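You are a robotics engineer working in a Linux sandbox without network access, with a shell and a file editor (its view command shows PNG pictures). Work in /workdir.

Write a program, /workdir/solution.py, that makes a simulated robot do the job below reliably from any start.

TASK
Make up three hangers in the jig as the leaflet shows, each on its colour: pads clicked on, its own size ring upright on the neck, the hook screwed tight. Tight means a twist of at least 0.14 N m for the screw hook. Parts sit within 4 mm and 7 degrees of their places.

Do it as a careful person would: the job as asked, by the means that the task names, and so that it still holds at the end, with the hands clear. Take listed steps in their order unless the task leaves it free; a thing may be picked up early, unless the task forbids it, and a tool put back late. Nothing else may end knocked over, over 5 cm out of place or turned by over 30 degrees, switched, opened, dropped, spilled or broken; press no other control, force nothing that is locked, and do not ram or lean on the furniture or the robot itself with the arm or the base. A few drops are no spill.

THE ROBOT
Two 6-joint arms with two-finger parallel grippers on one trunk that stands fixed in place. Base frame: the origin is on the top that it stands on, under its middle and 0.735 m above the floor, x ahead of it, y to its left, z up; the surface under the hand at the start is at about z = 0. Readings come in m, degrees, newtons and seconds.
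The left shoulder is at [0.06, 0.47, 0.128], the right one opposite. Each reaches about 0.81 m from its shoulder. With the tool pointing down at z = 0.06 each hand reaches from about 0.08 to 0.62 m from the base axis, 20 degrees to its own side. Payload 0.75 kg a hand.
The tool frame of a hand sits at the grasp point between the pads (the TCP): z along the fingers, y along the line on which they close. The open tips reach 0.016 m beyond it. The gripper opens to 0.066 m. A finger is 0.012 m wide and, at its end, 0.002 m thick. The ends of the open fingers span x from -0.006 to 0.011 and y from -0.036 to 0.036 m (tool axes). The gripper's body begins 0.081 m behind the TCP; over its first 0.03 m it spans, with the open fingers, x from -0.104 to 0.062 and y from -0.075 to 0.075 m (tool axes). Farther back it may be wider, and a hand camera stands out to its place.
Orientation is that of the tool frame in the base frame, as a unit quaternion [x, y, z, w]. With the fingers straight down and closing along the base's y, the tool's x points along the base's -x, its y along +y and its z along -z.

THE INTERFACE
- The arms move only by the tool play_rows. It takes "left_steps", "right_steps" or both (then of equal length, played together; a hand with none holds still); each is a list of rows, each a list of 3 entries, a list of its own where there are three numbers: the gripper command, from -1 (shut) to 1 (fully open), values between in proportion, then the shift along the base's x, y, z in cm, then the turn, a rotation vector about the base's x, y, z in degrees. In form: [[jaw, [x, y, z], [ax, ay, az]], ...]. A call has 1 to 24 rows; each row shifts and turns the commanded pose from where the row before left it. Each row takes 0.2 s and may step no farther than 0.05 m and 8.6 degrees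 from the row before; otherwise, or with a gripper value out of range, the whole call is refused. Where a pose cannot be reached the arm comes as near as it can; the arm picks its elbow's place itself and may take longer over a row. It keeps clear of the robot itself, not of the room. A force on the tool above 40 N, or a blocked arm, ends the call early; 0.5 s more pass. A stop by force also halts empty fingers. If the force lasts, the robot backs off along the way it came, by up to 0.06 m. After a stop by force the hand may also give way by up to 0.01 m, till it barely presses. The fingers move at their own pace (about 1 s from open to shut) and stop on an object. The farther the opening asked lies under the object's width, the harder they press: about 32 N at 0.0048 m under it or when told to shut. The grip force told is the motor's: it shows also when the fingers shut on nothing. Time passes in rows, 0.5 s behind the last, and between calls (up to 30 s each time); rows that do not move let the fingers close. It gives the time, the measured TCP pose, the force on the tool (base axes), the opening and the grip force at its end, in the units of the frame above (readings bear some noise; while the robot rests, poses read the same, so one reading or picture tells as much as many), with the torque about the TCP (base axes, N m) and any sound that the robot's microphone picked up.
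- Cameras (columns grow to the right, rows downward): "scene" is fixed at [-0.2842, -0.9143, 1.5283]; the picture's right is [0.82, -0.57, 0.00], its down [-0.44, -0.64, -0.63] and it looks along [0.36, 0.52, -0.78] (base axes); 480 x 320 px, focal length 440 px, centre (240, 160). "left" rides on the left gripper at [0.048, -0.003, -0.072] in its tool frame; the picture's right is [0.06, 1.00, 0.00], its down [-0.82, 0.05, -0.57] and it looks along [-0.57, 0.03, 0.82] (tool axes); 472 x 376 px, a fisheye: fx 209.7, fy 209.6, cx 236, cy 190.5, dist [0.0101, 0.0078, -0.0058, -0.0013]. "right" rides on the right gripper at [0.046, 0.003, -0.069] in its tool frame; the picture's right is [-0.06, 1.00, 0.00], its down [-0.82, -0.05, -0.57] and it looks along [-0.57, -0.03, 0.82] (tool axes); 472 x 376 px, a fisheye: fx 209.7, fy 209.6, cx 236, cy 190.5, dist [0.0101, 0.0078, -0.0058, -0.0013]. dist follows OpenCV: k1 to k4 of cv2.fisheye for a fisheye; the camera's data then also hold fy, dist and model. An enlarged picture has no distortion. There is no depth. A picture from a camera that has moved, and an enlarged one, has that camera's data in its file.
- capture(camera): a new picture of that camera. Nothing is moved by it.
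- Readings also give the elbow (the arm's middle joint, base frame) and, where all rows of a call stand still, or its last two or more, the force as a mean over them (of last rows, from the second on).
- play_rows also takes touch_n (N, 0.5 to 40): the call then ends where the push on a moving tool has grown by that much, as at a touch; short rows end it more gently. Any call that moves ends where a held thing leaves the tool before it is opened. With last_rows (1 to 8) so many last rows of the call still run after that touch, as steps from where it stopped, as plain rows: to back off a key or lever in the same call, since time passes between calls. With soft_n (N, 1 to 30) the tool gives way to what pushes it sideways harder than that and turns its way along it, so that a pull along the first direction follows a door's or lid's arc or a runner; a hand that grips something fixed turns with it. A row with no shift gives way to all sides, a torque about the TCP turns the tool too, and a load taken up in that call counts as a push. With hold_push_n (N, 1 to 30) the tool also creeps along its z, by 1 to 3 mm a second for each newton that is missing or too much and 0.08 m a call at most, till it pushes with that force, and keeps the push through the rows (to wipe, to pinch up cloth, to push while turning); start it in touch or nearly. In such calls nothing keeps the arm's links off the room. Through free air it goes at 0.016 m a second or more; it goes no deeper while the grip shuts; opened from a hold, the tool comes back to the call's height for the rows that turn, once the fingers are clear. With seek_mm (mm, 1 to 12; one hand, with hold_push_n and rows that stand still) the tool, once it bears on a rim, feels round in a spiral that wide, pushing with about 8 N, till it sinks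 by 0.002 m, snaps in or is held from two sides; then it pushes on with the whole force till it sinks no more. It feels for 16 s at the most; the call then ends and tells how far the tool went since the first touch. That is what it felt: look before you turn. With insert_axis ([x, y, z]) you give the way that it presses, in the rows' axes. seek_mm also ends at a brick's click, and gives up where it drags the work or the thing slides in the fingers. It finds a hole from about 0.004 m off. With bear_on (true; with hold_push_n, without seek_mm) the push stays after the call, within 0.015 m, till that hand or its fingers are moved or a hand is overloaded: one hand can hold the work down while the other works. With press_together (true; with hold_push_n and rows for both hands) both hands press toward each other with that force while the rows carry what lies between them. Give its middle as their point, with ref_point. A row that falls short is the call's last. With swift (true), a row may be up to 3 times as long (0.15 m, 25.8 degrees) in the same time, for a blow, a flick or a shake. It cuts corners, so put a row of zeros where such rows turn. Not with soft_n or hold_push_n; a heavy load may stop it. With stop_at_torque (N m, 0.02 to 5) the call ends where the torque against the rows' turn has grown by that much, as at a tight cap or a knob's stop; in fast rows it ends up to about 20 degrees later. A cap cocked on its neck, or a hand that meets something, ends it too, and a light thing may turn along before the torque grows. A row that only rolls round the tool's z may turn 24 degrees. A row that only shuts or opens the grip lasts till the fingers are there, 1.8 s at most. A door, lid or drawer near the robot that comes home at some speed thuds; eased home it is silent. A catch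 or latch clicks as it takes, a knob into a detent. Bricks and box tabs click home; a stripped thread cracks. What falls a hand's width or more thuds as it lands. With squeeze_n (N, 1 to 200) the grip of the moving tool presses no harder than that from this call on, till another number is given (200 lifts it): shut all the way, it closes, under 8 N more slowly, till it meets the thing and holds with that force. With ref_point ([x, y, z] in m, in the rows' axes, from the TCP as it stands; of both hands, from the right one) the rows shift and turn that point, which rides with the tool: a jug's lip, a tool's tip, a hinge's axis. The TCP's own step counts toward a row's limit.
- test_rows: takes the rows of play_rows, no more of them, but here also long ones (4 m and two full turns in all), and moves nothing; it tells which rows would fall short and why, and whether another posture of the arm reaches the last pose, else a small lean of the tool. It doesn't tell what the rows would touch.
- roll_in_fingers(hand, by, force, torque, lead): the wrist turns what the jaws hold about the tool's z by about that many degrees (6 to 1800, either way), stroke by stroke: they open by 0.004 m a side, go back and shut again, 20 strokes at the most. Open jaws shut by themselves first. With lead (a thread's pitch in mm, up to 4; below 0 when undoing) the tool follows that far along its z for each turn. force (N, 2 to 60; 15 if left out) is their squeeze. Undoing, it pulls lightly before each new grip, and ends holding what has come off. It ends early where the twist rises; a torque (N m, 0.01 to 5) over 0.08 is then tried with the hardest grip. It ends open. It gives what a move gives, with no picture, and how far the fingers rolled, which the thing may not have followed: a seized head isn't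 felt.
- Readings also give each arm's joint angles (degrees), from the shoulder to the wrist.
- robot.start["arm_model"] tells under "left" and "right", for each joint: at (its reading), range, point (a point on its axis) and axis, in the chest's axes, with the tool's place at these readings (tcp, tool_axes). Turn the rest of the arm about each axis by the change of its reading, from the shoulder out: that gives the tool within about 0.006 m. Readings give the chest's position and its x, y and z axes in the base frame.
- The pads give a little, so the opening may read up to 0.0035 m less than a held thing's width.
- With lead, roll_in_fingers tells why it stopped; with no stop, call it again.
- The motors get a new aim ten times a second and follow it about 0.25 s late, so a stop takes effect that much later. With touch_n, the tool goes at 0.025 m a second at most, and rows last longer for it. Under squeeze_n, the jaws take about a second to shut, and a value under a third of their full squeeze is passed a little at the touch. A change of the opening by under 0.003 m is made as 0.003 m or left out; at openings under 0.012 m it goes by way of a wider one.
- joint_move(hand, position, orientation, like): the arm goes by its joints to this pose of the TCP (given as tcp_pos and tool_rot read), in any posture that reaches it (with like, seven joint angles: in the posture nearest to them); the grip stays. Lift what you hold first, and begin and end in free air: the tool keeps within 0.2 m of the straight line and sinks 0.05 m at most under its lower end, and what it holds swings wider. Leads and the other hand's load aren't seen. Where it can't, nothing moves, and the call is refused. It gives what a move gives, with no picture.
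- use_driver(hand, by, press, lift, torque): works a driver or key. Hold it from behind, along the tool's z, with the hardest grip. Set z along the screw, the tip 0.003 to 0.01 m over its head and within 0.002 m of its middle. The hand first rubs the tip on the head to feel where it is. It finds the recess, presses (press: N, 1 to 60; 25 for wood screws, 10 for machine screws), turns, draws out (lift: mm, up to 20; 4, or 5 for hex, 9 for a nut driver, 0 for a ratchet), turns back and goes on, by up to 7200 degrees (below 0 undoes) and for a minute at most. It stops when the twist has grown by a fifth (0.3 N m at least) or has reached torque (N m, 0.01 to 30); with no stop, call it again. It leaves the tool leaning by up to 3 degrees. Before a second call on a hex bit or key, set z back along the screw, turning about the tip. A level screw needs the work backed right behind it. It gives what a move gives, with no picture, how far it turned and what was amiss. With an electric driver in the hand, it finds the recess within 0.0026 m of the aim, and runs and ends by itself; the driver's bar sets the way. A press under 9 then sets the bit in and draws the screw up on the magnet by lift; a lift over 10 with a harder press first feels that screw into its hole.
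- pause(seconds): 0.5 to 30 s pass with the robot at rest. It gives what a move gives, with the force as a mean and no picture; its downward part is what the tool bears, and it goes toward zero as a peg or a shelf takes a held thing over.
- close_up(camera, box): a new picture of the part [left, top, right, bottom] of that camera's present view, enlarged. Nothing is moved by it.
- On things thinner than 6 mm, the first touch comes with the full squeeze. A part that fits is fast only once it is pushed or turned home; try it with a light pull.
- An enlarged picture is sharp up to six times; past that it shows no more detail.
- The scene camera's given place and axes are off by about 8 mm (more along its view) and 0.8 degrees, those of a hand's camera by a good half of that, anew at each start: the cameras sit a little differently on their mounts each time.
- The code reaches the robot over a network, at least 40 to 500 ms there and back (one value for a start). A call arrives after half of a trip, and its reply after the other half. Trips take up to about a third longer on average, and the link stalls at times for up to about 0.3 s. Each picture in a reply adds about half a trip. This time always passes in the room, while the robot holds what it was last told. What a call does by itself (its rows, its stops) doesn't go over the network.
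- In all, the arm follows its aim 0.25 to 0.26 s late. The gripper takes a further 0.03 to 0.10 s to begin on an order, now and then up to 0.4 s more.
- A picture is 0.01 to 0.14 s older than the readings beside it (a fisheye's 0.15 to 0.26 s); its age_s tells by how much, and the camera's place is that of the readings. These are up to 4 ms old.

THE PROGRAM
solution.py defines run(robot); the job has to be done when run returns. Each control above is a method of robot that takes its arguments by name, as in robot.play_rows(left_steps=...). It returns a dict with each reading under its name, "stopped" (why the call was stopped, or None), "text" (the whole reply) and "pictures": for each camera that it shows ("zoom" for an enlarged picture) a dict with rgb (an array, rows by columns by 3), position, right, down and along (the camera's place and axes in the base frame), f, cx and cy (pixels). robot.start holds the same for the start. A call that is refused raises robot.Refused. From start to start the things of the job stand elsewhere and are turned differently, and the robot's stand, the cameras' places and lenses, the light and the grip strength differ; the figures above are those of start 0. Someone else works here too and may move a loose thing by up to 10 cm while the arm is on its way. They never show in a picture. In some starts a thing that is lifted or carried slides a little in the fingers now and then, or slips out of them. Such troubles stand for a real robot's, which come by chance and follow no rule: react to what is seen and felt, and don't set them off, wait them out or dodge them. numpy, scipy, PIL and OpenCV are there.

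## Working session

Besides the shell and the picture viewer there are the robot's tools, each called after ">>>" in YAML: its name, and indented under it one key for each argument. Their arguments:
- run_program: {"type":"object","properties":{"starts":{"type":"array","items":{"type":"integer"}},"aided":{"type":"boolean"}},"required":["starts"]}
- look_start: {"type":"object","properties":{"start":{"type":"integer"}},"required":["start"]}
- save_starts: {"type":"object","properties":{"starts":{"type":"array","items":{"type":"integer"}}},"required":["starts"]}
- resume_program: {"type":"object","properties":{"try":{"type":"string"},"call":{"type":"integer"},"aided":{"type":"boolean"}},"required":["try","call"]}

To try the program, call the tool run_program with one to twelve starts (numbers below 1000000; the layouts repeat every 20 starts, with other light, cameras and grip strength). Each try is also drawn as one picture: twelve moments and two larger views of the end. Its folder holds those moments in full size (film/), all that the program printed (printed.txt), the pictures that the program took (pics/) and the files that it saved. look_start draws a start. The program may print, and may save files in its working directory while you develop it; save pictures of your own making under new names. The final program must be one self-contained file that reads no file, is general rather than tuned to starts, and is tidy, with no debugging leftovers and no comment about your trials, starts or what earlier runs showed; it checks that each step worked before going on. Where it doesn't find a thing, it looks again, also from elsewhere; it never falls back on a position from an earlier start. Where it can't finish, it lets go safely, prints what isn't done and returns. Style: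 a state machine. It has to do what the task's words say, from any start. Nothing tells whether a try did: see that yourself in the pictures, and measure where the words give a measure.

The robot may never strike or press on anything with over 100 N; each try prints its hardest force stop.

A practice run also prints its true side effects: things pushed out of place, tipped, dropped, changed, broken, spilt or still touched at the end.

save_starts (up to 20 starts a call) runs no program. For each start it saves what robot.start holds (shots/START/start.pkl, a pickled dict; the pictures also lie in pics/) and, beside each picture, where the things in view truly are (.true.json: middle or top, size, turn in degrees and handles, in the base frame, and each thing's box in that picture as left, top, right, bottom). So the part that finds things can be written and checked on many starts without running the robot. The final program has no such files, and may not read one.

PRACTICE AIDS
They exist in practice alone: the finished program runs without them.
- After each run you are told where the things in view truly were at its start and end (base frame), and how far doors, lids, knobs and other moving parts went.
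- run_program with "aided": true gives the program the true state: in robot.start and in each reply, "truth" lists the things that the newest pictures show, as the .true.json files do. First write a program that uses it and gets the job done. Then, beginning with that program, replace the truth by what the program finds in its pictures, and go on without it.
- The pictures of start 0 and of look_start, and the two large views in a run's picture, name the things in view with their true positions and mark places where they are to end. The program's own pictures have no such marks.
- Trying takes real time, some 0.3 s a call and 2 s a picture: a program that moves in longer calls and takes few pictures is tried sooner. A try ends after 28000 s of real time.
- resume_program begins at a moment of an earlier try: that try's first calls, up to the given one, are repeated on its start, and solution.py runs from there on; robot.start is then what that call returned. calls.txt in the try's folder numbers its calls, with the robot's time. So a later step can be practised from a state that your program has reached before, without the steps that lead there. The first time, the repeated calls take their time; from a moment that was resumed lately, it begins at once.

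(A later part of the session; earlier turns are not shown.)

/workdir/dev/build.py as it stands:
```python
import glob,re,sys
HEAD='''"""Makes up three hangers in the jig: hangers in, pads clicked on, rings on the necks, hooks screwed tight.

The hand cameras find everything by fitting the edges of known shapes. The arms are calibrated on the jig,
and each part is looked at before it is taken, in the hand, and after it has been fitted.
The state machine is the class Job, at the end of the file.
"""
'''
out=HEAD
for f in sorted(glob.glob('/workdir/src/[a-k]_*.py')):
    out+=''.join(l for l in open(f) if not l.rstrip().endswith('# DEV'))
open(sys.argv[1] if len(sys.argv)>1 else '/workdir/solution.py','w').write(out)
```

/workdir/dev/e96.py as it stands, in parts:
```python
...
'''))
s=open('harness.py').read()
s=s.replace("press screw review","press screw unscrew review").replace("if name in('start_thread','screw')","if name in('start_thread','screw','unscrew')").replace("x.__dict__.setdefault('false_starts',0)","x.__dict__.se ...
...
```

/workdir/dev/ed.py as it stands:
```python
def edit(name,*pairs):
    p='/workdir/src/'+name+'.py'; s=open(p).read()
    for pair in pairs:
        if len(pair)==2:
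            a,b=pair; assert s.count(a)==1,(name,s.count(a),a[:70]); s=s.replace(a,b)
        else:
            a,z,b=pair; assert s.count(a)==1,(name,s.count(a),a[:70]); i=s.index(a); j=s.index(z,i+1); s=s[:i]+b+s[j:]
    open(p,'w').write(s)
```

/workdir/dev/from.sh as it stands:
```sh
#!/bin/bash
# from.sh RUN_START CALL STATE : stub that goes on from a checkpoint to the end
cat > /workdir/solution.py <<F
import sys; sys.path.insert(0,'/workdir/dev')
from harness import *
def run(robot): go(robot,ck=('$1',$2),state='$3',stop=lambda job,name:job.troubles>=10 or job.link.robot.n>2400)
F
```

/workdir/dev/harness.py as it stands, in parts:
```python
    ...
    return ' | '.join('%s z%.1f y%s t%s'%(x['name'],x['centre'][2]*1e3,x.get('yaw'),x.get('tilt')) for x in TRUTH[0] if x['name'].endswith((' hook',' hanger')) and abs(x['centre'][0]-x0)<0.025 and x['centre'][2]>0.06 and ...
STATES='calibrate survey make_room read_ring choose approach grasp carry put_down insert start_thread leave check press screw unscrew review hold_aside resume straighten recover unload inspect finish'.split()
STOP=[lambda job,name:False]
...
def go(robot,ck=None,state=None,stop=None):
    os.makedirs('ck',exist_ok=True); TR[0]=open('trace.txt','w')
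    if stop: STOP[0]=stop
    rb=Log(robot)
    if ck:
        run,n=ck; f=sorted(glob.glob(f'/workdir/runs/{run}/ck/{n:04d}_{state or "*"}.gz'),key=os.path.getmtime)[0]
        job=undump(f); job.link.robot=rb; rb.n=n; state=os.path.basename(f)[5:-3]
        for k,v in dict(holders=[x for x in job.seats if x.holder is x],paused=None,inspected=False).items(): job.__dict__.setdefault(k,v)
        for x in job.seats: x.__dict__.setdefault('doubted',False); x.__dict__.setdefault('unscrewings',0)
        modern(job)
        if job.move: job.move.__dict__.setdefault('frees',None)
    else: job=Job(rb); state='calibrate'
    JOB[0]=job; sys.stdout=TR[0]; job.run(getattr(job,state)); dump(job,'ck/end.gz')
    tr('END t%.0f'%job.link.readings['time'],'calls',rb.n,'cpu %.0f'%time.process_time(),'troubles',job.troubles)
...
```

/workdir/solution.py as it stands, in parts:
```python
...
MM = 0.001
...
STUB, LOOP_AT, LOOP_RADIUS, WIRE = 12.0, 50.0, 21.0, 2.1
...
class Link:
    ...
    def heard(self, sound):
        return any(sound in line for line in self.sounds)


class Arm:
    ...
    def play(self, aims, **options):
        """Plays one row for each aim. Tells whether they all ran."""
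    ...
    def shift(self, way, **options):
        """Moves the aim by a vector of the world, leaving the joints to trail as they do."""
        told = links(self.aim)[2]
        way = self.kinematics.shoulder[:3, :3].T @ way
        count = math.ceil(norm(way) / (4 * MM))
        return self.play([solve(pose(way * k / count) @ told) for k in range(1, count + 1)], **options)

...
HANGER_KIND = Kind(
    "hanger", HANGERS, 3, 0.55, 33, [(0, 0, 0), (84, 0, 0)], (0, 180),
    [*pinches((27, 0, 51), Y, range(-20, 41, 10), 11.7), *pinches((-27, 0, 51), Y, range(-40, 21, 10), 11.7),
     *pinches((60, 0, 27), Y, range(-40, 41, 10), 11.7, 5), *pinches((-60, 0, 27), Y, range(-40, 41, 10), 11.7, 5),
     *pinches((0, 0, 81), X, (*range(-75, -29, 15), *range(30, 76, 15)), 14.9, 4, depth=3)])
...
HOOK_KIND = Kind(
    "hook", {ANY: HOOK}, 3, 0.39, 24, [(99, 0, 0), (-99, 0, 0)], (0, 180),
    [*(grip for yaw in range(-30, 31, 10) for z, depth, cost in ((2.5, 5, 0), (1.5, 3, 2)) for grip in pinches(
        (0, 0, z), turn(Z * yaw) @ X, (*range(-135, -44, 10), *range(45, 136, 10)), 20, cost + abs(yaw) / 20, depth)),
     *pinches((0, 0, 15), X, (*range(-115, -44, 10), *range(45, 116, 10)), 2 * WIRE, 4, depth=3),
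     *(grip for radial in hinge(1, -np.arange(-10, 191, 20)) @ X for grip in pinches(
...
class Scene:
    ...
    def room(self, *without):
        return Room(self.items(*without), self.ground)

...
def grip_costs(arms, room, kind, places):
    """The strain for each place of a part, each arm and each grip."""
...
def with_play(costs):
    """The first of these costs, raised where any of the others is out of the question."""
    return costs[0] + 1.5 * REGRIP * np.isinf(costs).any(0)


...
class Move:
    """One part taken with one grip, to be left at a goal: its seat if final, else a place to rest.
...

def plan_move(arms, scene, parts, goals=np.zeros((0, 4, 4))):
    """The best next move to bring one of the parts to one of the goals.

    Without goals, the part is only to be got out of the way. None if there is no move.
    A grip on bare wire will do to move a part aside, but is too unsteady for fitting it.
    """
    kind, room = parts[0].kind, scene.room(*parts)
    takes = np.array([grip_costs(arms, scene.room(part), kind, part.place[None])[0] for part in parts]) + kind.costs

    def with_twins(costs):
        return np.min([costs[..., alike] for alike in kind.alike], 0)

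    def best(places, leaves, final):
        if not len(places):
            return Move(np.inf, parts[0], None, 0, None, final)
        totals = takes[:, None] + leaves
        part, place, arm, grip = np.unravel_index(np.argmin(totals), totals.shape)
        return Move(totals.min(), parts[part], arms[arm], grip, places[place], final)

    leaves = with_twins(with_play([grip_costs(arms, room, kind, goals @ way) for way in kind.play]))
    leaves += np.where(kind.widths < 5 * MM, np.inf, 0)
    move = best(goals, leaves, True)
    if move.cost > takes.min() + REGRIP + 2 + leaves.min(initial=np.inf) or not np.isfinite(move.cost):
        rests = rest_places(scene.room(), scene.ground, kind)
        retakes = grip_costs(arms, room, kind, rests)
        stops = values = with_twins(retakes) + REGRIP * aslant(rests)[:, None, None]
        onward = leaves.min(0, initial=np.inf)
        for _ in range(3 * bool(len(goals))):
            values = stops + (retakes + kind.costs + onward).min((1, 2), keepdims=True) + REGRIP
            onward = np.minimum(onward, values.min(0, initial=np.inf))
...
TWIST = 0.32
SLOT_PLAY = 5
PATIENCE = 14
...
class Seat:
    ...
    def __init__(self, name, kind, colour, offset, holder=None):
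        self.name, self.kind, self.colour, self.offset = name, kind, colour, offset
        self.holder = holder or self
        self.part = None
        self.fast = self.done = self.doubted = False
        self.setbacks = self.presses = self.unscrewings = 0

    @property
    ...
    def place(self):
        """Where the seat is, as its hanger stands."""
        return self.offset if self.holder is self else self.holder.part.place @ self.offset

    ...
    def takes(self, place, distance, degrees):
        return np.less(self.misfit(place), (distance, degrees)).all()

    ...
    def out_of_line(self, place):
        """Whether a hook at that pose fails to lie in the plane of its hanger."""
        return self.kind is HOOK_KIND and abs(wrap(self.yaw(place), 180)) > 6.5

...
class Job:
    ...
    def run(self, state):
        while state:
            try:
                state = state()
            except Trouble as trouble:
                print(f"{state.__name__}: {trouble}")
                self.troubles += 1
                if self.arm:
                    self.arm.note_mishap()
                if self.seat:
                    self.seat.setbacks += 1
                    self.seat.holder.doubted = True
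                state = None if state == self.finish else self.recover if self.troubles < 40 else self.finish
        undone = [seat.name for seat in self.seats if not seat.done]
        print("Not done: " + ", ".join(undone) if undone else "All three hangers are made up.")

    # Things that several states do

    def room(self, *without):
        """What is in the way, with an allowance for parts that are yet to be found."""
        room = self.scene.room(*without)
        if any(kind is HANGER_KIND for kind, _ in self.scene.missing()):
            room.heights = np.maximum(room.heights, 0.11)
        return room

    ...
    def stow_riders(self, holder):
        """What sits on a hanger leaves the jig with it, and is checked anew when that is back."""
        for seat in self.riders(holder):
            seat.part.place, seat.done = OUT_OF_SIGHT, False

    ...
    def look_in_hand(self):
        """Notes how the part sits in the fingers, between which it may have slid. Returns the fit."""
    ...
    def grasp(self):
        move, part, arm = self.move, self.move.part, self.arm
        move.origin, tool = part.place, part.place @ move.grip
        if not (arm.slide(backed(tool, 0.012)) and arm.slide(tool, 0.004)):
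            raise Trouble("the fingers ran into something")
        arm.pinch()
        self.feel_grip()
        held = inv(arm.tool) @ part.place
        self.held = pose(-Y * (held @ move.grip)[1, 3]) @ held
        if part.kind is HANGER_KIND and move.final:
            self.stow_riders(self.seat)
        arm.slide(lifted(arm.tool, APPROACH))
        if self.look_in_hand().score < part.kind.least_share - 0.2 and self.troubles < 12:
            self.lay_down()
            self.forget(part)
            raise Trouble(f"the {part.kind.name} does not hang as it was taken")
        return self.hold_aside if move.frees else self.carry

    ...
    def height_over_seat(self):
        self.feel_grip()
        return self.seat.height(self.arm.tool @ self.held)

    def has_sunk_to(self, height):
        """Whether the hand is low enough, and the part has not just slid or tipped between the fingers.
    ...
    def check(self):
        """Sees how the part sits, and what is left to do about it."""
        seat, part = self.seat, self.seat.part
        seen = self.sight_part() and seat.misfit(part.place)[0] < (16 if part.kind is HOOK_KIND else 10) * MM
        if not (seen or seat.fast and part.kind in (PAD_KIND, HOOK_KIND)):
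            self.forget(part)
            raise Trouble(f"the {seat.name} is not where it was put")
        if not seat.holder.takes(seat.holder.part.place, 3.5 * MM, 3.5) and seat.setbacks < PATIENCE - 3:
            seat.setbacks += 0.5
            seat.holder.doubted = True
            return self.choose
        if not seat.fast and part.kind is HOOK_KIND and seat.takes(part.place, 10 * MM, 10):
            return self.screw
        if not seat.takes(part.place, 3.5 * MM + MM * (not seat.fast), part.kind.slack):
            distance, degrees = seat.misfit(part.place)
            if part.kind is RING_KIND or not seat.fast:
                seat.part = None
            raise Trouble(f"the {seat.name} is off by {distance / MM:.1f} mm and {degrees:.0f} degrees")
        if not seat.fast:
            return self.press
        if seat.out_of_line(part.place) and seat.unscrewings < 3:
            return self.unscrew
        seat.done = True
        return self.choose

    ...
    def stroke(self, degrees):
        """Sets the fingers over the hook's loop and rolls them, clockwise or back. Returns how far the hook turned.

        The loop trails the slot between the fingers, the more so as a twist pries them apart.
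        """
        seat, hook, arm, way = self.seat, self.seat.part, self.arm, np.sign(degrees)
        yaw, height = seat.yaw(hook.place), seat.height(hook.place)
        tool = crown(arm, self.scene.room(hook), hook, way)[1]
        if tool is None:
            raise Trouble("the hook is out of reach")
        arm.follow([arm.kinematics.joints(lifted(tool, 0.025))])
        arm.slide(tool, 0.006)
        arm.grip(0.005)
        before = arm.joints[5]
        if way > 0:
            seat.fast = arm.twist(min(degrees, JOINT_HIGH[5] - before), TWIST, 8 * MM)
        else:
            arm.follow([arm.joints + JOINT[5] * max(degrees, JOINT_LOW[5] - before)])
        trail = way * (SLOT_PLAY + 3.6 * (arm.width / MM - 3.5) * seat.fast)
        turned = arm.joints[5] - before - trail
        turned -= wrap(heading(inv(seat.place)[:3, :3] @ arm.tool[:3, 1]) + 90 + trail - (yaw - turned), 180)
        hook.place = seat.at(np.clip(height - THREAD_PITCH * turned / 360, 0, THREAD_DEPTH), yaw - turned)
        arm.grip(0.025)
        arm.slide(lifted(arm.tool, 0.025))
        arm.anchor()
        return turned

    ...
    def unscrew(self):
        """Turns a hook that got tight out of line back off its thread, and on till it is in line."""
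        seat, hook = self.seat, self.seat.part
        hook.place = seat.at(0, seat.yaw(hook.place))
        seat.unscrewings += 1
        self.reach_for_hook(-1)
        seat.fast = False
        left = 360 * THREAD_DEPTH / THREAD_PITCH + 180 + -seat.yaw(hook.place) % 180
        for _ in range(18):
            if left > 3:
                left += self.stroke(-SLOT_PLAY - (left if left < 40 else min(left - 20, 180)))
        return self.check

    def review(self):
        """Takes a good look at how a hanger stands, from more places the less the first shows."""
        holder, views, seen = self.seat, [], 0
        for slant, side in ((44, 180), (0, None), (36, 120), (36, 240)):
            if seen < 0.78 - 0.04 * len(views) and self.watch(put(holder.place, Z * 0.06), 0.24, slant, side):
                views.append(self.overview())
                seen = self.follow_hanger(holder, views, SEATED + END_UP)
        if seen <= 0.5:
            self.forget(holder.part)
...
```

```bash
cd /workdir/dev; cat > e97.py <<'E'
from ed import edit
edit('k_job',
('''                if self.has_sunk_to(entered) or self.link.heard("snap"):
''','''                if self.link.heard("snap") or self.has_sunk_to(entered):
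'''),
('''        part = self.move.part
        if self.height_over_seat() > height:
            self.arm.play([self.arm.neutral])
        if self.height_over_seat() > height or part.kind is HOOK_KIND:
            return self.height_over_seat() <= height
        self.look_in_hand()
''','''        part = self.move.part
        if self.height_over_seat() > height:
            self.arm.play([self.arm.neutral])
            if self.height_over_seat() > height:
                return False
        if part.kind is HOOK_KIND:
            return True
        self.look_in_hand()
'''),
('''                if not seat.fast or seat.takes(part.place, 3.5 * MM, part.kind.slack) > seat.out_of_line(part.place):
''','''                right = seat.takes(part.place, 3.5 * MM, part.kind.slack) and not seat.out_of_line(part.place)
                if right or not seat.fast:
'''))
E
python3 e97.py; cd ..; bash dev/from.sh 095_start131 1170 choose; cat solution.py
```

```text
import sys; sys.path.insert(0,'/workdir/dev')
from harness import *
def run(robot): go(robot,ck=('095_start131',1170),state='choose',stop=lambda job,name:job.troubles>=10 or job.link.robot.n>2400)
```

>>> resume_program:
  try: "095_start131"
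  call: 1170
  aided: true

```text
start 131: the program ran to its end; ended at 3522 s after 822 calls; force stops 0; side effects: none; picture: runs/097_start131/film.png
truly, at the start (base frame, m): yellow hanger middle [0.37, 0.367, 0.055], turned 0.0 degrees; yellow size ring middle [0.379, -0.248, 0.019], turned -3.0 degrees; red hanger middle [0.447, 0.495, 0.051], turned -145.0 degrees; red size ring middle [0.524, 0.03, 0.019], turned -143.0 degrees; blue hanger middle [0.37, 0.305, 0.055], turned 0.0 degrees; blue size ring middle [0.219, -0.044, 0.019], turned 127.0 degrees; screw hook middle [0.271, -0.282, 0.018], turned 160.0 degrees; shoulder pad middle [0.191, -0.118, 0.017], turned -27.0 degrees; shoulder pad middle [0.437, -0.314, 0.022], turned -63.0 degrees; screw hook middle [0.377, -0.13, 0.018], turned -120.0 degrees; shoulder pad middle [0.28, -0.342, 0.017], turned 149.0 degrees; shoulder pad middle [0.404, -0.199, 0.022], turned -164.0 degrees; screw hook middle [0.295, -0.215, 0.018], turned -153.0 degrees; shoulder pad middle [0.202, -0.189, 0.017], turned -78.0 degrees; shoulder pad middle [0.369, -0.326, 0.022], turned 140.0 degrees; hanger jig middle [0.37, 0.09, 0.027], turned -90.0 degrees
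truly, at the end (base frame, m): yellow hanger middle [0.291, 0.089, 0.075], turned -90.0 degrees; yellow size ring middle [0.291, 0.09, 0.111], turned -59.0 degrees; red hanger middle [0.371, 0.09, 0.075], turned 90.0 degrees; red size ring middle [0.37, 0.089, 0.111], turned 3.0 degrees; blue hanger middle [0.451, 0.091, 0.075], turned 90.0 degrees; blue size ring middle [0.452, 0.091, 0.111], turned 167.0 degrees; screw hook middle [0.291, 0.089, 0.15], turned -109.0 degrees; shoulder pad middle [0.451, -0.023, 0.059], turned -90.0 degrees; shoulder pad middle [0.452, 0.205, 0.059], turned -90.0 degrees; screw hook middle [0.451, 0.091, 0.15], turned 89.0 degrees; shoulder pad middle [0.291, -0.025, 0.059], turned -90.0 degrees; shoulder pad middle [0.372, 0.204, 0.059], turned 90.0 degrees; screw hook middle [0.371, 0.09, 0.15], turned 88.0 degrees; shoulder pad middle [0.371, -0.024, 0.059], turned 90.0 degrees; shoulder pad middle [0.292, 0.203, 0.059], turned 90.0 degrees; yellow rain smock middle [0.401, -0.585, 0.034], its own corners (two of the hem, then the upper outer ends) [[0.368, -0.594, 0.006], [0.352, -0.61, 0.007], [0.397, -0.695, 0.005], [0.321, -0.495, 0.005]], the middle of its top edge [0.539, -0.62, 0.005], 25% lying open
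```

```bash
cd /workdir; d=$(ls -d runs/*_start131 | tail -1); echo $d; cut -c1-170 $d/trace.txt; tail -5 $d/printed.txt
```

```text
runs/097_start131
1170 t1839 choose
1170 t1839 check
    v1 follow 0.86 [-79.4   0.2  31. ] lean 0.2
    v2 hook ok 0.48/293 at [-80.7   0.5 143.7] tilt 0 moved 1.7/0
    v3 follow 0.91 [-79.3   0.4  31. ] lean 0.1
    v4 hook ok 0.62/292 at [-80.3   0.5 143.6] tilt 0 moved 1.2/0
    v5 follow 0.63 [-79.6   0.8  31. ] lean 0.0
    v6 hook ok 0.63/307 at [-79.6   1.4 142.8] tilt 0 moved 0.9/1
    v7 follow 0.72 [-79.6   0.   31. ] lean 0.1
    v8 hook ok 0.61/294 at [-79.9  -0.3 143.4] tilt 0 moved 0.6/1
    v9 follow 0.72 [-80.2  -0.   31. ] lean 0.0
    v10 hook ok 0.70/296 at [-79.6   0.3 143.2] tilt 0 moved 0.7/0
1199 t1874 unscrew
  HOOK unscrew hook of the yellow hanger yaw -52.4 yellow hanger z75.0 y-90.0 t0 | screw hook z150.0 y38.0 t0
    v11 follow 0.74 [-79.7   0.4  31. ] lean 0.2
    stroke -185 turned -180 yaw -52.4 yellow hanger z75.0 y-90.0 t0 | screw hook z151.0 y-143.0 t0
    stroke -185 turned -180 yaw -52.4 yellow hanger z75.0 y-90.0 t0 | screw hook z151.0 y38.0 t0
    stroke -185 turned -180 yaw -52.1 yellow hanger z75.0 y-90.0 t0 | screw hook z152.0 y-137.0 t0
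    stroke -185 turned -180 yaw -52.2 yellow hanger z75.0 y-90.0 t0 | screw hook z152.0 y41.0 t0
    stroke -185 turned -180 yaw -52.5 yellow hanger z75.0 y-90.0 t0 | screw hook z152.0 y-138.0 t0
    stroke -185 turned -180 yaw -52.7 yellow hanger z75.0 y-90.0 t0 | screw hook z153.0 y35.0 t0
    stroke -185 turned -180 yaw -53.1 yellow hanger z75.0 y-90.0 t0 | screw hook z153.0 y-145.0 t0
    stroke -185 turned -180 yaw -53.2 yellow hanger z75.0 y-90.0 t0 | screw hook z154.0 y34.0 t0
    stroke -185 turned -180 yaw -53.5 yellow hanger z75.0 y-90.0 t0 | screw hook z154.0 y-144.0 t0
    stroke -185 turned -179 yaw -54.2 yellow hanger z75.0 y-90.0 t0 | screw hook z155.0 y38.0 t0
    stroke -185 turned -180 yaw -54.6 yellow hanger z75.0 y-90.0 t0 | screw hook z155.0 y-145.0 t0
    stroke -185 turned -180 yaw -54.9 yellow hanger z75.0 y-90.0 t0 | screw hook z156.0 y40.0 t0
    stroke -185 turned -180 yaw -55.1 yellow hanger z75.0 y-90.0 t0 | screw hook z156.0 y-140.0 t0
    stroke -40 turned -34 yaw -20.6 yellow hanger z75.0 y-90.0 t0 | screw hook z156.0 y-108.0 t0
    stroke -26 turned -20 yaw -0.4 yellow hanger z75.0 y-90.0 t0 | screw hook z156.0 y-86.0 t0
1326 t2144 check
    v12 follow 0.89 [-79.6   0.8  31. ] lean 0.0
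    v13 hook ok 0.43/220 at [-79.5   0.8 149.3] tilt 1 moved 0.3/5
1328 t2144 screw
  HOOK screw hook of the yellow hanger yaw 4.5 yellow hanger z75.0 y-90.0 t0 | screw hook z156.0 y-86.0 t0
    v14 follow 0.83 [-79.4   0.5  31. ] lean 0.1
    twist -152>36 False 0.0053
    twist -149>38 False 0.0047
    twist -147>41 False 0.0047
    twist -144>44 False 0.0047
    twist -141>47 False 0.0047
    twist -138>49 False 0.0047
    twist -136>52 False 0.0053
    twist -133>54 False 0.005
    twist -131>57 False 0.0047
    twist -128>59 False 0.0047
    twist -126>62 False 0.0047
    ! 1414 stopped in row 23 (left hand): the torque grew by the amount asked; the commanded pose is now the measured one
    twist -124>63 True 0.0037
1420 t2362 choose
1420 t2362 review
    v15 follow 0.86 [-79.4  -0.8  31. ] lean 0.2
1426 t2372 choose
1426 t2372 check
    v16 follow 0.88 [-79.5  -0.6  31. ] lean 0.1
    v17 hook ok 0.50/274 at [-80.2  -0.9 143.3] tilt 0 moved 0.9/1
    v18 follow 0.92 [-79.6  -0.9  31. ] lean 0.0
    v19 hook ok 0.55/293 at [-80.2  -1.2 143.3] tilt 1 moved 0.2/1
    v20 follow 0.71 [-79.7  -0.3  31. ] lean 0.0
    v21 hook ok 0.57/289 at [-79.9  -0.2 143.1] tilt 0 moved 0.2/0
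    v22 follow 0.75 [-79.9  -1.2  31. ] lean 0.0
    v23 hook ok 0.66/232 at [-80.3  -1.7 143.5] tilt 0 moved 0.7/1
    v24 follow 0.65 [-80.1  -0.6  31. ] lean 0.0
    v25 hook ok 0.60/292 at [-79.7  -0.7 143.3] tilt 0 moved 0.3/1
1455 t2412 unscrew
  HOOK unscrew hook of the yellow hanger yaw -25.5 yellow hanger z75.0 y-90.0 t0 | screw hook z150.0 y-115.0 t0
    v26 follow 0.85 [-79.5  -0.3  31. ] lean 0.2
    stroke -185 turned -180 yaw -25.5 yellow hanger z75.0 y-90.0 t0 | screw hook z151.0 y65.0 t0
    stroke -185 turned -180 yaw -26.0 yellow hanger z75.0 y-90.0 t0 | screw hook z151.0 y-116.0 t0
    stroke -185 turned -180 yaw -26.3 yellow hanger z75.0 y-90.0 t0 | screw hook z151.0 y62.0 t0
    stroke -185 turned -179 yaw -26.8 yellow hanger z75.0 y-90.0 t0 | screw hook z152.0 y-118.0 t0
    stroke -185 turned -180 yaw -27.3 yellow hanger z75.0 y-90.0 t0 | screw hook z152.0 y63.0 t0
    stroke -185 turned -180 yaw -27.2 yellow hanger z75.0 y-90.0 t0 | screw hook z153.0 y-116.0 t0
    stroke -185 turned -180 yaw -27.5 yellow hanger z75.0 y-90.0 t0 | screw hook z153.0 y61.0 t0
    stroke -185 turned -180 yaw -28.0 yellow hanger z75.0 y-90.0 t0 | screw hook z154.0 y-120.0 t0
    stroke -185 turned -179 yaw -28.7 yellow hanger z75.0 y-90.0 t0 | screw hook z154.0 y59.0 t0
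    stroke -185 turned -180 yaw -29.1 yellow hanger z75.0 y-90.0 t0 | screw hook z155.0 y-121.0 t0
    stroke -185 turned -180 yaw -29.6 yellow hanger z75.0 y-90.0 t0 | screw hook z155.0 y58.0 t0
    stroke -185 turned -180 yaw -30.0 yellow hanger z75.0 y-90.0 t0 | screw hook z156.0 y-124.0 t0
    stroke -185 turned -180 yaw -30.2 yellow hanger z75.0 y-90.0 t0 | screw hook z156.0 y63.0 t0
    stroke -35 turned -30 yaw -0.2 yellow hanger z75.0 y-90.0 t0 | screw hook z156.0 y95.0 t0
1574 t2669 check
    v27 follow 0.90 [-79.4   0.6  31. ] lean 0.1
    v28 hook ok 0.47/222 at [-79.1   0.4 148.6] tilt 1 moved 0.6/5
1576 t2669 screw
  HOOK screw hook of the yellow hanger yaw 4.3 yellow hanger z75.0 y-90.0 t0 | screw hook z156.0 y95.0 t0
    v29 follow 0.85 [-79.4   0.3  31. ] lean 0.1
    twist -152>36 False 0.0053
    twist -149>38 False 0.0047
    twist -147>40 False 0.004
    twist -145>43 False 0.005
    twist -142>46 False 0.0031
    twist -139>48 False 0.005
    twist -137>51 False 0.0056
    twist -134>54 False 0.0053
    twist -131>57 False 0.005
    twist -129>59 False 0.0047
    twist -126>62 False 0.0053
    twist -123>64 False 0.005
    ! 1669 stopped in row 5 (left hand): the torque grew by the amount asked; the commanded pose is now the measured one
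    twist -120>-85 True 0.004
1678 t2910 choose
1678 t2910 review
    v30 follow 0.87 [-79.6   0.8  31. ] lean 0.1
1683 t2916 choose
1683 t2916 check
    v31 follow 0.87 [-79.7   0.8  31. ] lean 0.1
    v32 hook ok 0.50/286 at [-80.6   1.  143.2] tilt 0 moved 1.1/1
    v33 follow 0.90 [-79.3   0.4  31. ] lean 0.1
    v34 hook ok 0.63/289 at [-80.9   0.8 144. ] tilt 0 moved 1.9/2
    v35 follow 0.67 [-79.7   0.9  31. ] lean 0.0
    v36 hook ok 0.64/306 at [-79.6   1.7 142.7] tilt 0 moved 1.1/2
    v37 follow 0.73 [-79.8   0.5  31. ] lean 0.0
    v38 hook ok 0.62/298 at [-80.3  -0.1 143.8] tilt 0 moved 1.0/1
    v39 follow 0.72 [-80.    0.2  31. ] lean 0.1
    v40 hook ok 0.67/293 at [-79.6   1.2 143. ] tilt 0 moved 1.1/2
1712 t2950 unscrew
  HOOK unscrew hook of the yellow hanger yaw -57.0 yellow hanger z75.0 y-90.0 t0 | screw hook z150.0 y33.0 t0
    v41 follow 0.75 [-79.6   0.5  31. ] lean 0.3
    stroke -185 turned -179 yaw -57.9 yellow hanger z75.0 y-90.0 t0 | screw hook z151.0 y-148.0 t0
    stroke -185 turned -180 yaw -58.0 yellow hanger z75.0 y-90.0 t0 | screw hook z151.0 y29.0 t0
    stroke -185 turned -179 yaw -58.5 yellow hanger z75.0 y-90.0 t0 | screw hook z151.0 y-149.0 t0
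    stroke -185 turned -180 yaw -58.8 yellow hanger z75.0 y-90.0 t0 | screw hook z152.0 y30.0 t0
    stroke -185 turned -179 yaw -59.3 yellow hanger z75.0 y-90.0 t0 | screw hook z152.0 y-150.0 t0
    stroke -185 turned -179 yaw -59.9 yellow hanger z75.0 y-90.0 t0 | screw hook z153.0 y31.0 t0
    stroke -185 turned -179 yaw -60.7 yellow hanger z75.0 y-90.0 t0 | screw hook z153.0 y-154.0 t0
    stroke -185 turned -180 yaw -61.2 yellow hanger z75.0 y-90.0 t0 | screw hook z154.0 y27.0 t0
    stroke -185 turned -179 yaw -61.9 yellow hanger z75.0 y-90.0 t0 | screw hook z154.0 y-153.0 t0
    stroke -185 turned -180 yaw -62.2 yellow hanger z75.0 y-90.0 t0 | screw hook z155.0 y27.0 t0
    stroke -185 turned -179 yaw -62.8 yellow hanger z75.0 y-90.0 t0 | screw hook z155.0 y-154.0 t0
    stroke -185 turned -180 yaw -63.0 yellow hanger z75.0 y-90.0 t0 | screw hook z156.0 y27.0 t0
    stroke -185 turned -180 yaw -63.2 yellow hanger z75.0 y-90.0 t0 | screw hook z156.0 y-152.0 t0
    stroke -48 turned -43 yaw -19.9 yellow hanger z75.0 y-90.0 t0 | screw hook z156.0 y-105.0 t0
    stroke -25 turned -19 yaw -0.6 yellow hanger z75.0 y-90.0 t0 | screw hook z156.0 y-88.0 t0
1839 t3218 check
    v42 follow 0.90 [-79.2   0.4  31. ] lean 0.0
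    v43 hook NO 0.37/218 at [-78.3  -8.2 144.7] tilt 24 moved 2.7/176
    v44 follow 0.88 [-79.5   0.1  31. ] lean 0.0
    v45 hook ok 0.61/311 at [-79.3   0.2 148.6] tilt 0 moved 0.6/2
1847 t3227 screw
  HOOK screw hook of the yellow hanger yaw 1.9 yellow hanger z75.0 y-90.0 t0 | screw hook z156.0 y-88.0 t0
    v46 follow 0.82 [-79.4  -0.   31. ] lean 0.2
    twist -149>38 False 0.005
    twist -147>41 False 0.0047
    twist -144>44 False 0.0053
    twist -141>47 False 0.0053
    twist -139>50 False 0.0047
    twist -136>52 False 0.0053
    twist -133>55 False 0.005
    twist -130>58 False 0.005
    twist -127>61 False 0.0047
    twist -125>63 False 0.005
    twist -122>65 False 0.0047
    ! 1932 stopped in row 23 (left hand): the torque grew by the amount asked; the commanded pose is now the measured one
    ! 1934 stopped in row 1 (left hand): the held thing left the tool; the commanded pose is now the measured one
    ! 1937 stopped in row 1 (left hand): the held thing left the tool; the commanded pose is now the measured one
    twist -120>67 True 0.0059
1940 t3447 choose
1940 t3447 review
    v47 follow 0.87 [-79.6  -0.2  31. ] lean 0.1
1945 t3456 choose
1945 t3456 check
    v48 follow 0.87 [-79.7  -0.1  31. ] lean 0.1
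    v49 hook ok 0.51/276 at [-80.4  -0.3 142.9] tilt 0 moved 0.7/2
    v50 follow 0.90 [-79.5  -0.6  31. ] lean 0.1
    v51 hook ok 0.55/294 at [-80.4  -0.6 143.3] tilt 1 moved 0.6/3
    v52 follow 0.68 [-79.8  -0.   31. ] lean 0.0
    v53 hook ok 0.54/289 at [-79.8   0.  143. ] tilt 0 moved 0.3/2
    v54 follow 0.73 [-79.6  -0.6  31. ] lean 0.0
    v55 hook ok 0.65/257 at [-80.   -1.3 143.2] tilt 0 moved 0.8/2
    v56 follow 0.70 [-80.1  -0.4  31. ] lean 0.0
    v57 hook ok 0.57/286 at [-79.7  -0.2 143.3] tilt 0 moved 0.4/2
1974 t3495 choose
1974 t3495 inspect
1974 t3495 choose
1974 t3495 review
    v58 follow 0.89 [-79.7  -0.6  31. ] lean 0.0
1979 t3503 choose
1979 t3503 review
    v59 follow 0.84 [-0.1 -0.5 31. ] lean 0.0
1984 t3509 choose
1984 t3509 review
    v60 follow 0.93 [80.3  0.7 31. ] lean 0.0
1989 t3514 choose
1989 t3514 inspect
1989 t3514 finish
All three hangers are made up.
END t3522 calls 1992 cpu 40 troubles 0
```

```bash
cd /workdir/dev; cat > e98.py <<'E'
from ed import edit
edit('j_plan',
('''def plan_move(arms, scene''','''def seat_costs(arms, room, kind, goals):
    """The strain of fitting a part, for each goal, each arm and each grip. A grip on bare wire is too unsteady."""
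    costs = with_play([grip_costs(arms, room, kind, goals @ way) for way in kind.play])
    return costs + np.where(kind.widths < 5 * MM, np.inf, 0)


def plan_move(arms, scene'''),
('''    A grip on bare wire will do to move a part aside, but is too unsteady for fitting it.
''',''),
('''    leaves = with_twins(with_play([grip_costs(arms, room, kind, goals @ way) for way in kind.play]))
    leaves += np.where(kind.widths < 5 * MM, np.inf, 0)
''','''    leaves = with_twins(seat_costs(arms, room, kind, goals))
'''))
edit('k_job',
('''        if part.kind is HANGER_KIND and move.final:
            self.stow_riders(self.seat)
''','''        if move.final and self.seat.part is part:
            self.seat.part = None
            arm.shift(-Z * 2.5 * MM)
            return self.start_thread
        if part.kind is HANGER_KIND and move.final:
            self.stow_riders(self.seat)
'''),
('''        trail = way * (SLOT_PLAY + 3.6 * (arm.width / MM - 3.5) * seat.fast)
''','''        trail = 3.6 * (arm.width / MM - WIRE) if seat.fast else way * SLOT_PLAY
'''),
('SLOT_PLAY = 5','SLOT_PLAY = 3'),
('''min(left - 20, 180)))
        return self.check
''','''min(left - 20, 180)))
        return self.retake

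    def retake(self):
        """Goes for the flange of a hook that stands in the neck, to start its thread anew without lifting it."""
        hook = self.seat.part
        costs = seat_costs(self.arms, self.scene.room(hook), HOOK_KIND, hook.place[None])[0] + HOOK_KIND.costs
        arm, grip = np.unravel_index(np.argmin(costs), costs.shape)
        self.move = Move(costs.min(), hook, self.arms[arm], grip, hook.place, True)
        return self.approach if np.isfinite(self.move.cost) else self.check
'''))
s=open('harness.py').read()
s=s.replace("screw unscrew review","screw unscrew retake review")
open('harness.py','w').write(s)
E
python3 e98.py; cd ..; python3 dev/build.py; awk 'length>120' solution.py; bash dev/from.sh 095_start131 1170 choose
```

```text
(no output)
```

>>> resume_program:
  try: "095_start131"
  call: 1170
  aided: true

```text
start 131: the program ran to its end; ended at 3589 s after 851 calls; force stops 0; side effects: none; picture: runs/098_start131/film.png
truly, at the start (base frame, m): yellow hanger middle [0.37, 0.367, 0.055], turned 0.0 degrees; yellow size ring middle [0.379, -0.248, 0.019], turned -3.0 degrees; red hanger middle [0.447, 0.495, 0.051], turned -145.0 degrees; red size ring middle [0.524, 0.03, 0.019], turned -143.0 degrees; blue hanger middle [0.37, 0.305, 0.055], turned 0.0 degrees; blue size ring middle [0.219, -0.044, 0.019], turned 127.0 degrees; screw hook middle [0.271, -0.282, 0.018], turned 160.0 degrees; shoulder pad middle [0.191, -0.118, 0.017], turned -27.0 degrees; shoulder pad middle [0.437, -0.314, 0.022], turned -63.0 degrees; screw hook middle [0.377, -0.13, 0.018], turned -120.0 degrees; shoulder pad middle [0.28, -0.342, 0.017], turned 149.0 degrees; shoulder pad middle [0.404, -0.199, 0.022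], turned -164.0 degrees; screw hook middle [0.295, -0.215, 0.018], turned -153.0 degrees; shoulder pad middle [0.202, -0.189, 0.017], turned -78.0 degrees; shoulder pad middle [0.369, -0.326, 0.022], turned 140.0 degrees; hanger jig middle [0.37, 0.09, 0.027], turned -90.0 degrees
truly, at the end (base frame, m): yellow hanger middle [0.291, 0.09, 0.075], turned -90.0 degrees; yellow size ring middle [0.291, 0.09, 0.111], turned -58.0 degrees; red hanger middle [0.371, 0.089, 0.075], turned 90.0 degrees; red size ring middle [0.37, 0.089, 0.111], turned 3.0 degrees; blue hanger middle [0.451, 0.091, 0.075], turned 90.0 degrees; blue size ring middle [0.452, 0.09, 0.111], turned 167.0 degrees; screw hook middle [0.291, 0.09, 0.15], turned -126.0 degrees; shoulder pad middle [0.451, -0.023, 0.059], turned -90.0 degrees; shoulder pad middle [0.452, 0.205, 0.059], turned -90.0 degrees; screw hook middle [0.451, 0.091, 0.15], turned 89.0 degrees; shoulder pad middle [0.291, -0.024, 0.059], turned -90.0 degrees; shoulder pad middle [0.371, 0.203, 0.059], turned 90.0 degrees; screw hook middle [0.371, 0.089, 0.15], turned 88.0 degrees; shoulder pad middle [0.371, -0.025, 0.059], turned 90.0 degrees; shoulder pad middle [0.292, 0.204, 0.059], turned 90.0 degrees; yellow rain smock middle [0.401, -0.585, 0.034], its own corners (two of the hem, then the upper outer ends) [[0.368, -0.594, 0.006], [0.352, -0.61, 0.007], [0.397, -0.695, 0.005], [0.321, -0.495, 0.005]], the middle of its top edge [0.539, -0.62, 0.005], 25% lying open
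```

```bash
cd /workdir; d=$(ls -d runs/*_start131 | tail -1); echo $d; grep -v "stroke -18\|False 0.00\|follow 0.[6-9]" $d/trace.txt | cut -c1-170; tail -5 $d/printed.txt
```

```text
runs/098_start131
1170 t1839 choose
1170 t1839 check
    v2 hook ok 0.49/293 at [-80.9   0.5 143.8] tilt 0 moved 1.9/0
    v4 hook ok 0.59/294 at [-81.3   0.4 144.3] tilt 0 moved 2.2/0
    v6 hook ok 0.63/307 at [-79.5   1.1 142.8] tilt 0 moved 0.7/0
    v8 hook ok 0.60/291 at [-79.9  -0.5 143.6] tilt 0 moved 0.9/1
    v10 hook ok 0.70/294 at [-79.5   0.4 142.9] tilt 0 moved 0.7/0
1199 t1874 unscrew
  HOOK unscrew hook of the yellow hanger yaw -52.3 yellow hanger z75.0 y-90.0 t0 | screw hook z150.0 y38.0 t0
    stroke -39 turned -35 yaw -20.3 yellow hanger z75.0 y-90.0 t0 | screw hook z156.0 y-108.0 t0
    stroke -23 turned -20 yaw -0.2 yellow hanger z75.0 y-90.0 t0 | screw hook z156.0 y-89.0 t0
1326 t2144 retake
1326 t2144 approach
    v12 hook ok 0.43/296 at [-80.4  -0.7 149. ] tilt 0 moved 1.3/1
    v13 hook NO 0.33/291 at [-78.9  -0.5 146.7] tilt 2 moved 15.6/2
1331 t2150 grasp
    shift [-76.3  -1.5 124.6] [-1.1, 2.0, 5.6]
1336 t2158 start_thread
  HOOK start_thread hook of the yellow hanger yaw 1.0 h 5.7
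    shift [-75.   -1.8 124.7] [-1.8, 0.9, 9.5]
    swivel 13 left [0.5, -1.1, 8.9] 0.0183
1338 t2160 leave
  HOOK leave hook of the yellow hanger yaw -11.5 h 5.8
1340 t2163 check
    v15 hook ok 0.39/292 at [-80.4  -1.2 148.9] tilt 0 moved 0.9/0
1342 t2163 screw
  HOOK screw hook of the yellow hanger yaw -11.5 yellow hanger z75.0 y-90.0 t0 | screw hook z156.0 y-102.0 t0
    ! 1428 stopped in row 23 (left hand): the torque grew by the amount asked; the commanded pose is now the measured one
    twist -85>103 True 0.0053
1436 t2390 choose
1436 t2390 review
1441 t2398 choose
1441 t2398 check
    v19 hook ok 0.41/245 at [-80.4  -0.2 143. ] tilt 0 moved 0.7/1
    v21 hook ok 0.44/258 at [-80.5  -0.3 143.4] tilt 1 moved 0.5/1
    v23 hook ok 0.50/295 at [-79.5  -0.2 142.7] tilt 1 moved 0.9/1
    v25 hook ok 0.61/284 at [-80.2  -1.4 143.5] tilt 0 moved 0.9/1
    v27 hook ok 0.58/295 at [-79.7  -0.2 143.5] tilt 1 moved 0.6/1
1470 t2437 unscrew
  HOOK unscrew hook of the yellow hanger yaw -59.4 yellow hanger z75.0 y-90.0 t0 | screw hook z150.0 y-150.0 t0
    stroke -45 turned -41 yaw -20.9 yellow hanger z75.0 y-90.0 t0 | screw hook z156.0 y70.0 t0
    stroke -24 turned -21 yaw -0.2 yellow hanger z75.0 y-90.0 t0 | screw hook z156.0 y92.0 t0
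1597 t2708 retake
1597 t2708 approach
    v29 hook ok 0.49/296 at [-80.   -0.1 149.2] tilt 0 moved 0.9/2
    v30 hook ok 0.41/295 at [-79.3   0.  148.5] tilt 2 moved 15.4/2
1602 t2714 grasp
    shift [-75.7  -0.6 122.9] [-1.1, -1.5, 6.1]
1607 t2722 start_thread
  HOOK start_thread hook of the yellow hanger yaw 2.0 h 6.0
    shift [-75.   -0.7 122.9] [-2.0, -0.8, 8.6]
    swivel 13 left [0.0, -2.0, 10.4] 0.0183
1609 t2724 leave
  HOOK leave hook of the yellow hanger yaw -10.2 h 6.2
1611 t2727 check
    v32 hook ok 0.44/293 at [-78.   -0.6 148.9] tilt 0 moved 2.0/5
1613 t2727 screw
  HOOK screw hook of the yellow hanger yaw -15.2 yellow hanger z75.0 y-90.0 t1 | screw hook z156.0 y75.0 t1
    ! 1699 stopped in row 20 (left hand): the torque grew by the amount asked; the commanded pose is now the measured one
    twist -81>78 True 0.0059
1707 t2958 choose
1707 t2958 review
1712 t2967 choose
1712 t2967 check
    v36 hook ok 0.53/272 at [-79.9  -0.9 142.9] tilt 0 moved 0.7/2
    v38 hook ok 0.61/288 at [-80.   -0.9 142.8] tilt 1 moved 0.4/2
    v40 hook ok 0.53/295 at [-79.9  -0.  143.1] tilt 0 moved 0.2/2
    v42 hook ok 0.48/242 at [-79.4  -0.9 142.5] tilt 1 moved 0.7/1
    v44 hook ok 0.62/298 at [-79.3  -1.1 143.2] tilt 0 moved 1.0/2
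1741 t3006 unscrew
  HOOK unscrew hook of the yellow hanger yaw -34.5 yellow hanger z75.0 y-90.0 t0 | screw hook z150.0 y56.0 t0
    stroke -43 turned -40 yaw 0.0 yellow hanger z75.0 y-90.0 t0 | screw hook z156.0 y-89.0 t0
1860 t3270 retake
1860 t3270 approach
    v46 hook ok 0.42/297 at [-80.5  -0.  149.5] tilt 0 moved 1.3/2
    v47 hook ok 0.42/297 at [-80.3  -0.2 149.7] tilt 1 moved 15.2/2
1865 t3277 grasp
    shift [-77.1  -0.8 123.9] [0.1, 0.0, 4.6]
1870 t3284 start_thread
  HOOK start_thread hook of the yellow hanger yaw 1.8 h 6.4
    shift [-75.5  -0.9 123.8] [-1.0, 1.9, 7.6]
    swivel 13 left [0.5, -2.0, 10.2] 0.0183
1872 t3287 leave
  HOOK leave hook of the yellow hanger yaw -10.3 h 6.5
1874 t3290 check
    v49 hook ok 0.40/287 at [-79.7  -0.8 148.8] tilt 1 moved 1.2/6
1876 t3290 screw
  HOOK screw hook of the yellow hanger yaw -16.7 yellow hanger z75.0 y-90.0 t0 | screw hook z156.0 y-106.0 t0
    ! 1962 stopped in row 20 (left hand): the torque grew by the amount asked; the commanded pose is now the measured one
    twist -80>74 True 0.0028
1968 t3513 choose
1968 t3513 review
1973 t3522 choose
1973 t3522 check
    v53 hook ok 0.47/266 at [-80.5   0.2 143.3] tilt 2 moved 0.3/4
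    v55 hook ok 0.49/289 at [-79.8   0.  142.8] tilt 1 moved 0.4/5
    v57 hook ok 0.52/293 at [-80.1   0.9 143. ] tilt 0 moved 0.5/4
    v59 hook ok 0.61/230 at [-80.1  -0.6 143. ] tilt 0 moved 0.2/4
    v61 hook ok 0.62/296 at [-79.4   0.2 143.2] tilt 0 moved 0.6/3
2003 t3561 choose
2003 t3561 inspect
2003 t3561 choose
2003 t3561 review
2008 t3570 choose
2008 t3570 review
2013 t3576 choose
2013 t3576 review
2018 t3581 choose
2018 t3581 inspect
2018 t3581 finish
All three hangers are made up.
END t3589 calls 2021 cpu 43 troubles 0
```

```bash
cd /workdir/dev; cat > e99.py <<'E'
from ed import edit
edit('k_job',
('''        self.fast = self.done = self.doubted = False
        self.setbacks = self.presses = self.unscrewings = 0
''','''        self.fast = self.done = self.doubted = self.unscrewed = False
        self.setbacks = self.presses = 0
'''),
('''and seat.unscrewings < 3:''','''and not seat.unscrewed:'''),
('''        seat.unscrewings += 1
''','''        seat.unscrewed = True
'''),
('''        undone = [seat.name for seat in self.seats if not seat.done]
''','''        undone = [seat.name for seat in self.seats if not seat.done]
        undone += [f"lining up the {seat.name}" for seat in self.seats
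                   if seat.done and seat.out_of_line(seat.part.place)]
'''))
s=open('harness.py').read()
s=s.replace("setdefault('unscrewings',0)","setdefault('unscrewed',False)")
open('harness.py','w').write(s)
E
python3 e99.py; cd ..; python3 dev/build.py; awk 'length>120' solution.py; python3 -c "import ast;ast.parse(open('solution.py').read())"; grep -n "open(\|pickle\|DEV\|truth" solution.py; cp solution.py old/final_d.py; rm -rf old/src_final_d; cp -r src old/src_final_d; sed -n 1,30p solution.py; sed -n '/def sight_seat/,/def leave/p' solution.py; uptime; df -h /workdir | tail -1; stat -c '%y %n' runs/098_start131/{trace.txt,ck/1170_check.gz,calls.txt}
```

```text
"""Makes up three hangers in the jig: hangers in, pads clicked on, rings on the necks, hooks screwed tight.

The hand cameras find everything by fitting the edges of known shapes. The arms are calibrated on the jig,
and each part is looked at before it is taken, in the hand, and after it has been fitted.
The state machine is the class Job, at the end of the file.
"""
import contextlib
import itertools
import math

import cv2
import numpy as np
from scipy.sparse.csgraph import dijkstra
from scipy.spatial import ConvexHull, cKDTree
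from scipy.spatial.transform import Rotation

MM = 0.001
X, Y, Z = np.eye(3)


# ---------------------------------------------------------------------------------------------
# Rigid poses (4 x 4 matrices; metres and degrees)
# ---------------------------------------------------------------------------------------------

def turn(vector):
    """Rotation matrix of a rotation vector in degrees."""
    return cv2.Rodrigues(np.radians(np.asarray(vector, float)))[0]


def turn_of(matrix):
    def sight_seat(self):
        """Looks at the seat and at the part in the hand. Returns the tool pose that joins them."""
        seat, holder, part = self.seat, self.seat.holder, self.move.part
        part.place = self.arm.tool @ self.held
        view = self.overview()
        fit = self.look_in_hand()
        if fit.score < 0.1 and fit.count > 60:
            raise Trouble(f"the {part.kind.name} has turned in the fingers")
        if holder is not seat and self.follow_hanger(holder, [view, fit.view]) <= 0.5:
            if not holder.takes(holder.part.place, 3.5 * MM, 3.5):
                self.place_hanger(holder, holder.nearest(holder.part.place))
        return self.tool_for(seat.at(0, seat.yaw(self.move.goal)))

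    def insert(self):
        """Dips the part towards its seat, each time a little elsewhere, till it enters."""
        seat, part, arm = self.seat, self.move.part, self.arm
        start, aim, entered = np.multiply(ENTRIES[part.kind.name], MM)
        self.link.sounds.clear()
        blocked = 0
        for attempt in range(24):
            home, axis = self.sight_seat(), seat.place[:3, 2]
            offset = turn(Z * 137.5 * attempt) @ X * 0.55 * MM * math.sqrt(max(attempt - 1, 0))
            hover = pose(offset + axis * start) @ home
            arm.slide(hover)
            if self.height_over_seat() > start + 4 * MM:
                blocked += 1
            else:
                arm.slide(pose(offset + axis * aim - arm.drift(hover)) @ home, 0.004)
                if self.link.heard("snap") or self.has_sunk_to(entered):
                    break
            arm.slide(pose(axis * (start + 8 * MM)) @ home)
            arm.anchor()
            if blocked > 2 + attempt / 2:
                raise Trouble(f"something is in the way of the {seat.name}")
        else:
            raise Trouble(f"the {part.kind.name} does not enter")
        if part.kind is RING_KIND:
            arm.slide(pose(axis * 1.5 * MM) @ home, 0.004)
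        elif part.kind is PAD_KIND:
            arm.shift(-axis * 5 * MM)
            arm.play([arm.neutral])
        return self.start_thread if part.kind is HOOK_KIND else self.leave

    def height_over_seat(self):
        self.feel_grip()
        return self.seat.height(self.arm.tool @ self.held)

    def has_sunk_to(self, height):
        """Whether the hand is low enough, and the part has not just slid or tipped between the fingers.

        A part may still slip in for as long as it is pressed. A hook that is low enough is never doubted:
        its thread may have caught, and lifting it would lift the hanger.
        """
        part = self.move.part
        if self.height_over_seat() > height:
            self.arm.play([self.arm.neutral])
            if self.height_over_seat() > height:
                return False
        if part.kind is HOOK_KIND:
            return True
        self.look_in_hand()
        return self.height_over_seat() < height and self.seat.takes(part.place, 2 * height, part.kind.slack + 4)

    def start_thread(self):
        """Turns a hook a little way in under pressure: at the very start of its thread a touch can free it again.

        A hook gets tight facing as it did when its thread caught. So one that is not down on the thread, as when
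        the fingers rest on the ring, is not turned but left to drop there in line with the hanger.
        """
        part, arm = self.move.part, self.arm
        fingers = put(lifted(inv(self.held), THREAD_DEPTH), finger_pair(arm.width)) / MM + Z * NECK_TOP
        clear = (fingers[np.hypot(*fingers.T[:2]) < RING_RADIUS + 1, 2] > COLLAR_TOP + RING_TOP + 0.5).all()
        if clear and arm.shift(-Z * 3 * MM) and self.height_over_seat() < THREAD_DEPTH + MM:
            room = self.scene.room(part)
            for degrees in (FIRST_TURN, 0.7 * FIRST_TURN):
                motion = about(put(arm.tool, self.held[:3, 3]), turn(Z * -degrees))
                if np.isfinite(strain(arm, room, lifted(motion @ arm.tool, 3 * MM), self.move.width)):
                    arm.swivel(motion)
                    break
        if self.height_over_seat() < THREAD_DEPTH / 2:
            raise Trouble("the hook has missed the neck")
        part.place = arm.tool @ self.held
        return self.leave

    def leave(self):
 09:18:56 up 1 day,  9:38,  0 users,  load average: 0.04, 0.01, 0.00
/dev/vda        252G   44G   38G  55% /
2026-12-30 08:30:18.499077725 +0000 runs/098_start131/trace.txt
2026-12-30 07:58:29.947007969 +0000 runs/098_start131/ck/1170_check.gz
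1970-01-01 00:00:00.000000000 +0000 runs/098_start131/calls.txt
```

```bash
cd /workdir; ls; cmp solution.py old/final_d.py && echo same; wc solution.py; python3 -m py_compile solution.py && echo ok; ls runs | tail -5
```

```text
dev
old
pics
runs
shots
solution.py
src
start0
view
same
  2704  16018 133029 solution.py
ok
095_start137
095_start138
096_start122
097_start131
098_start131
```

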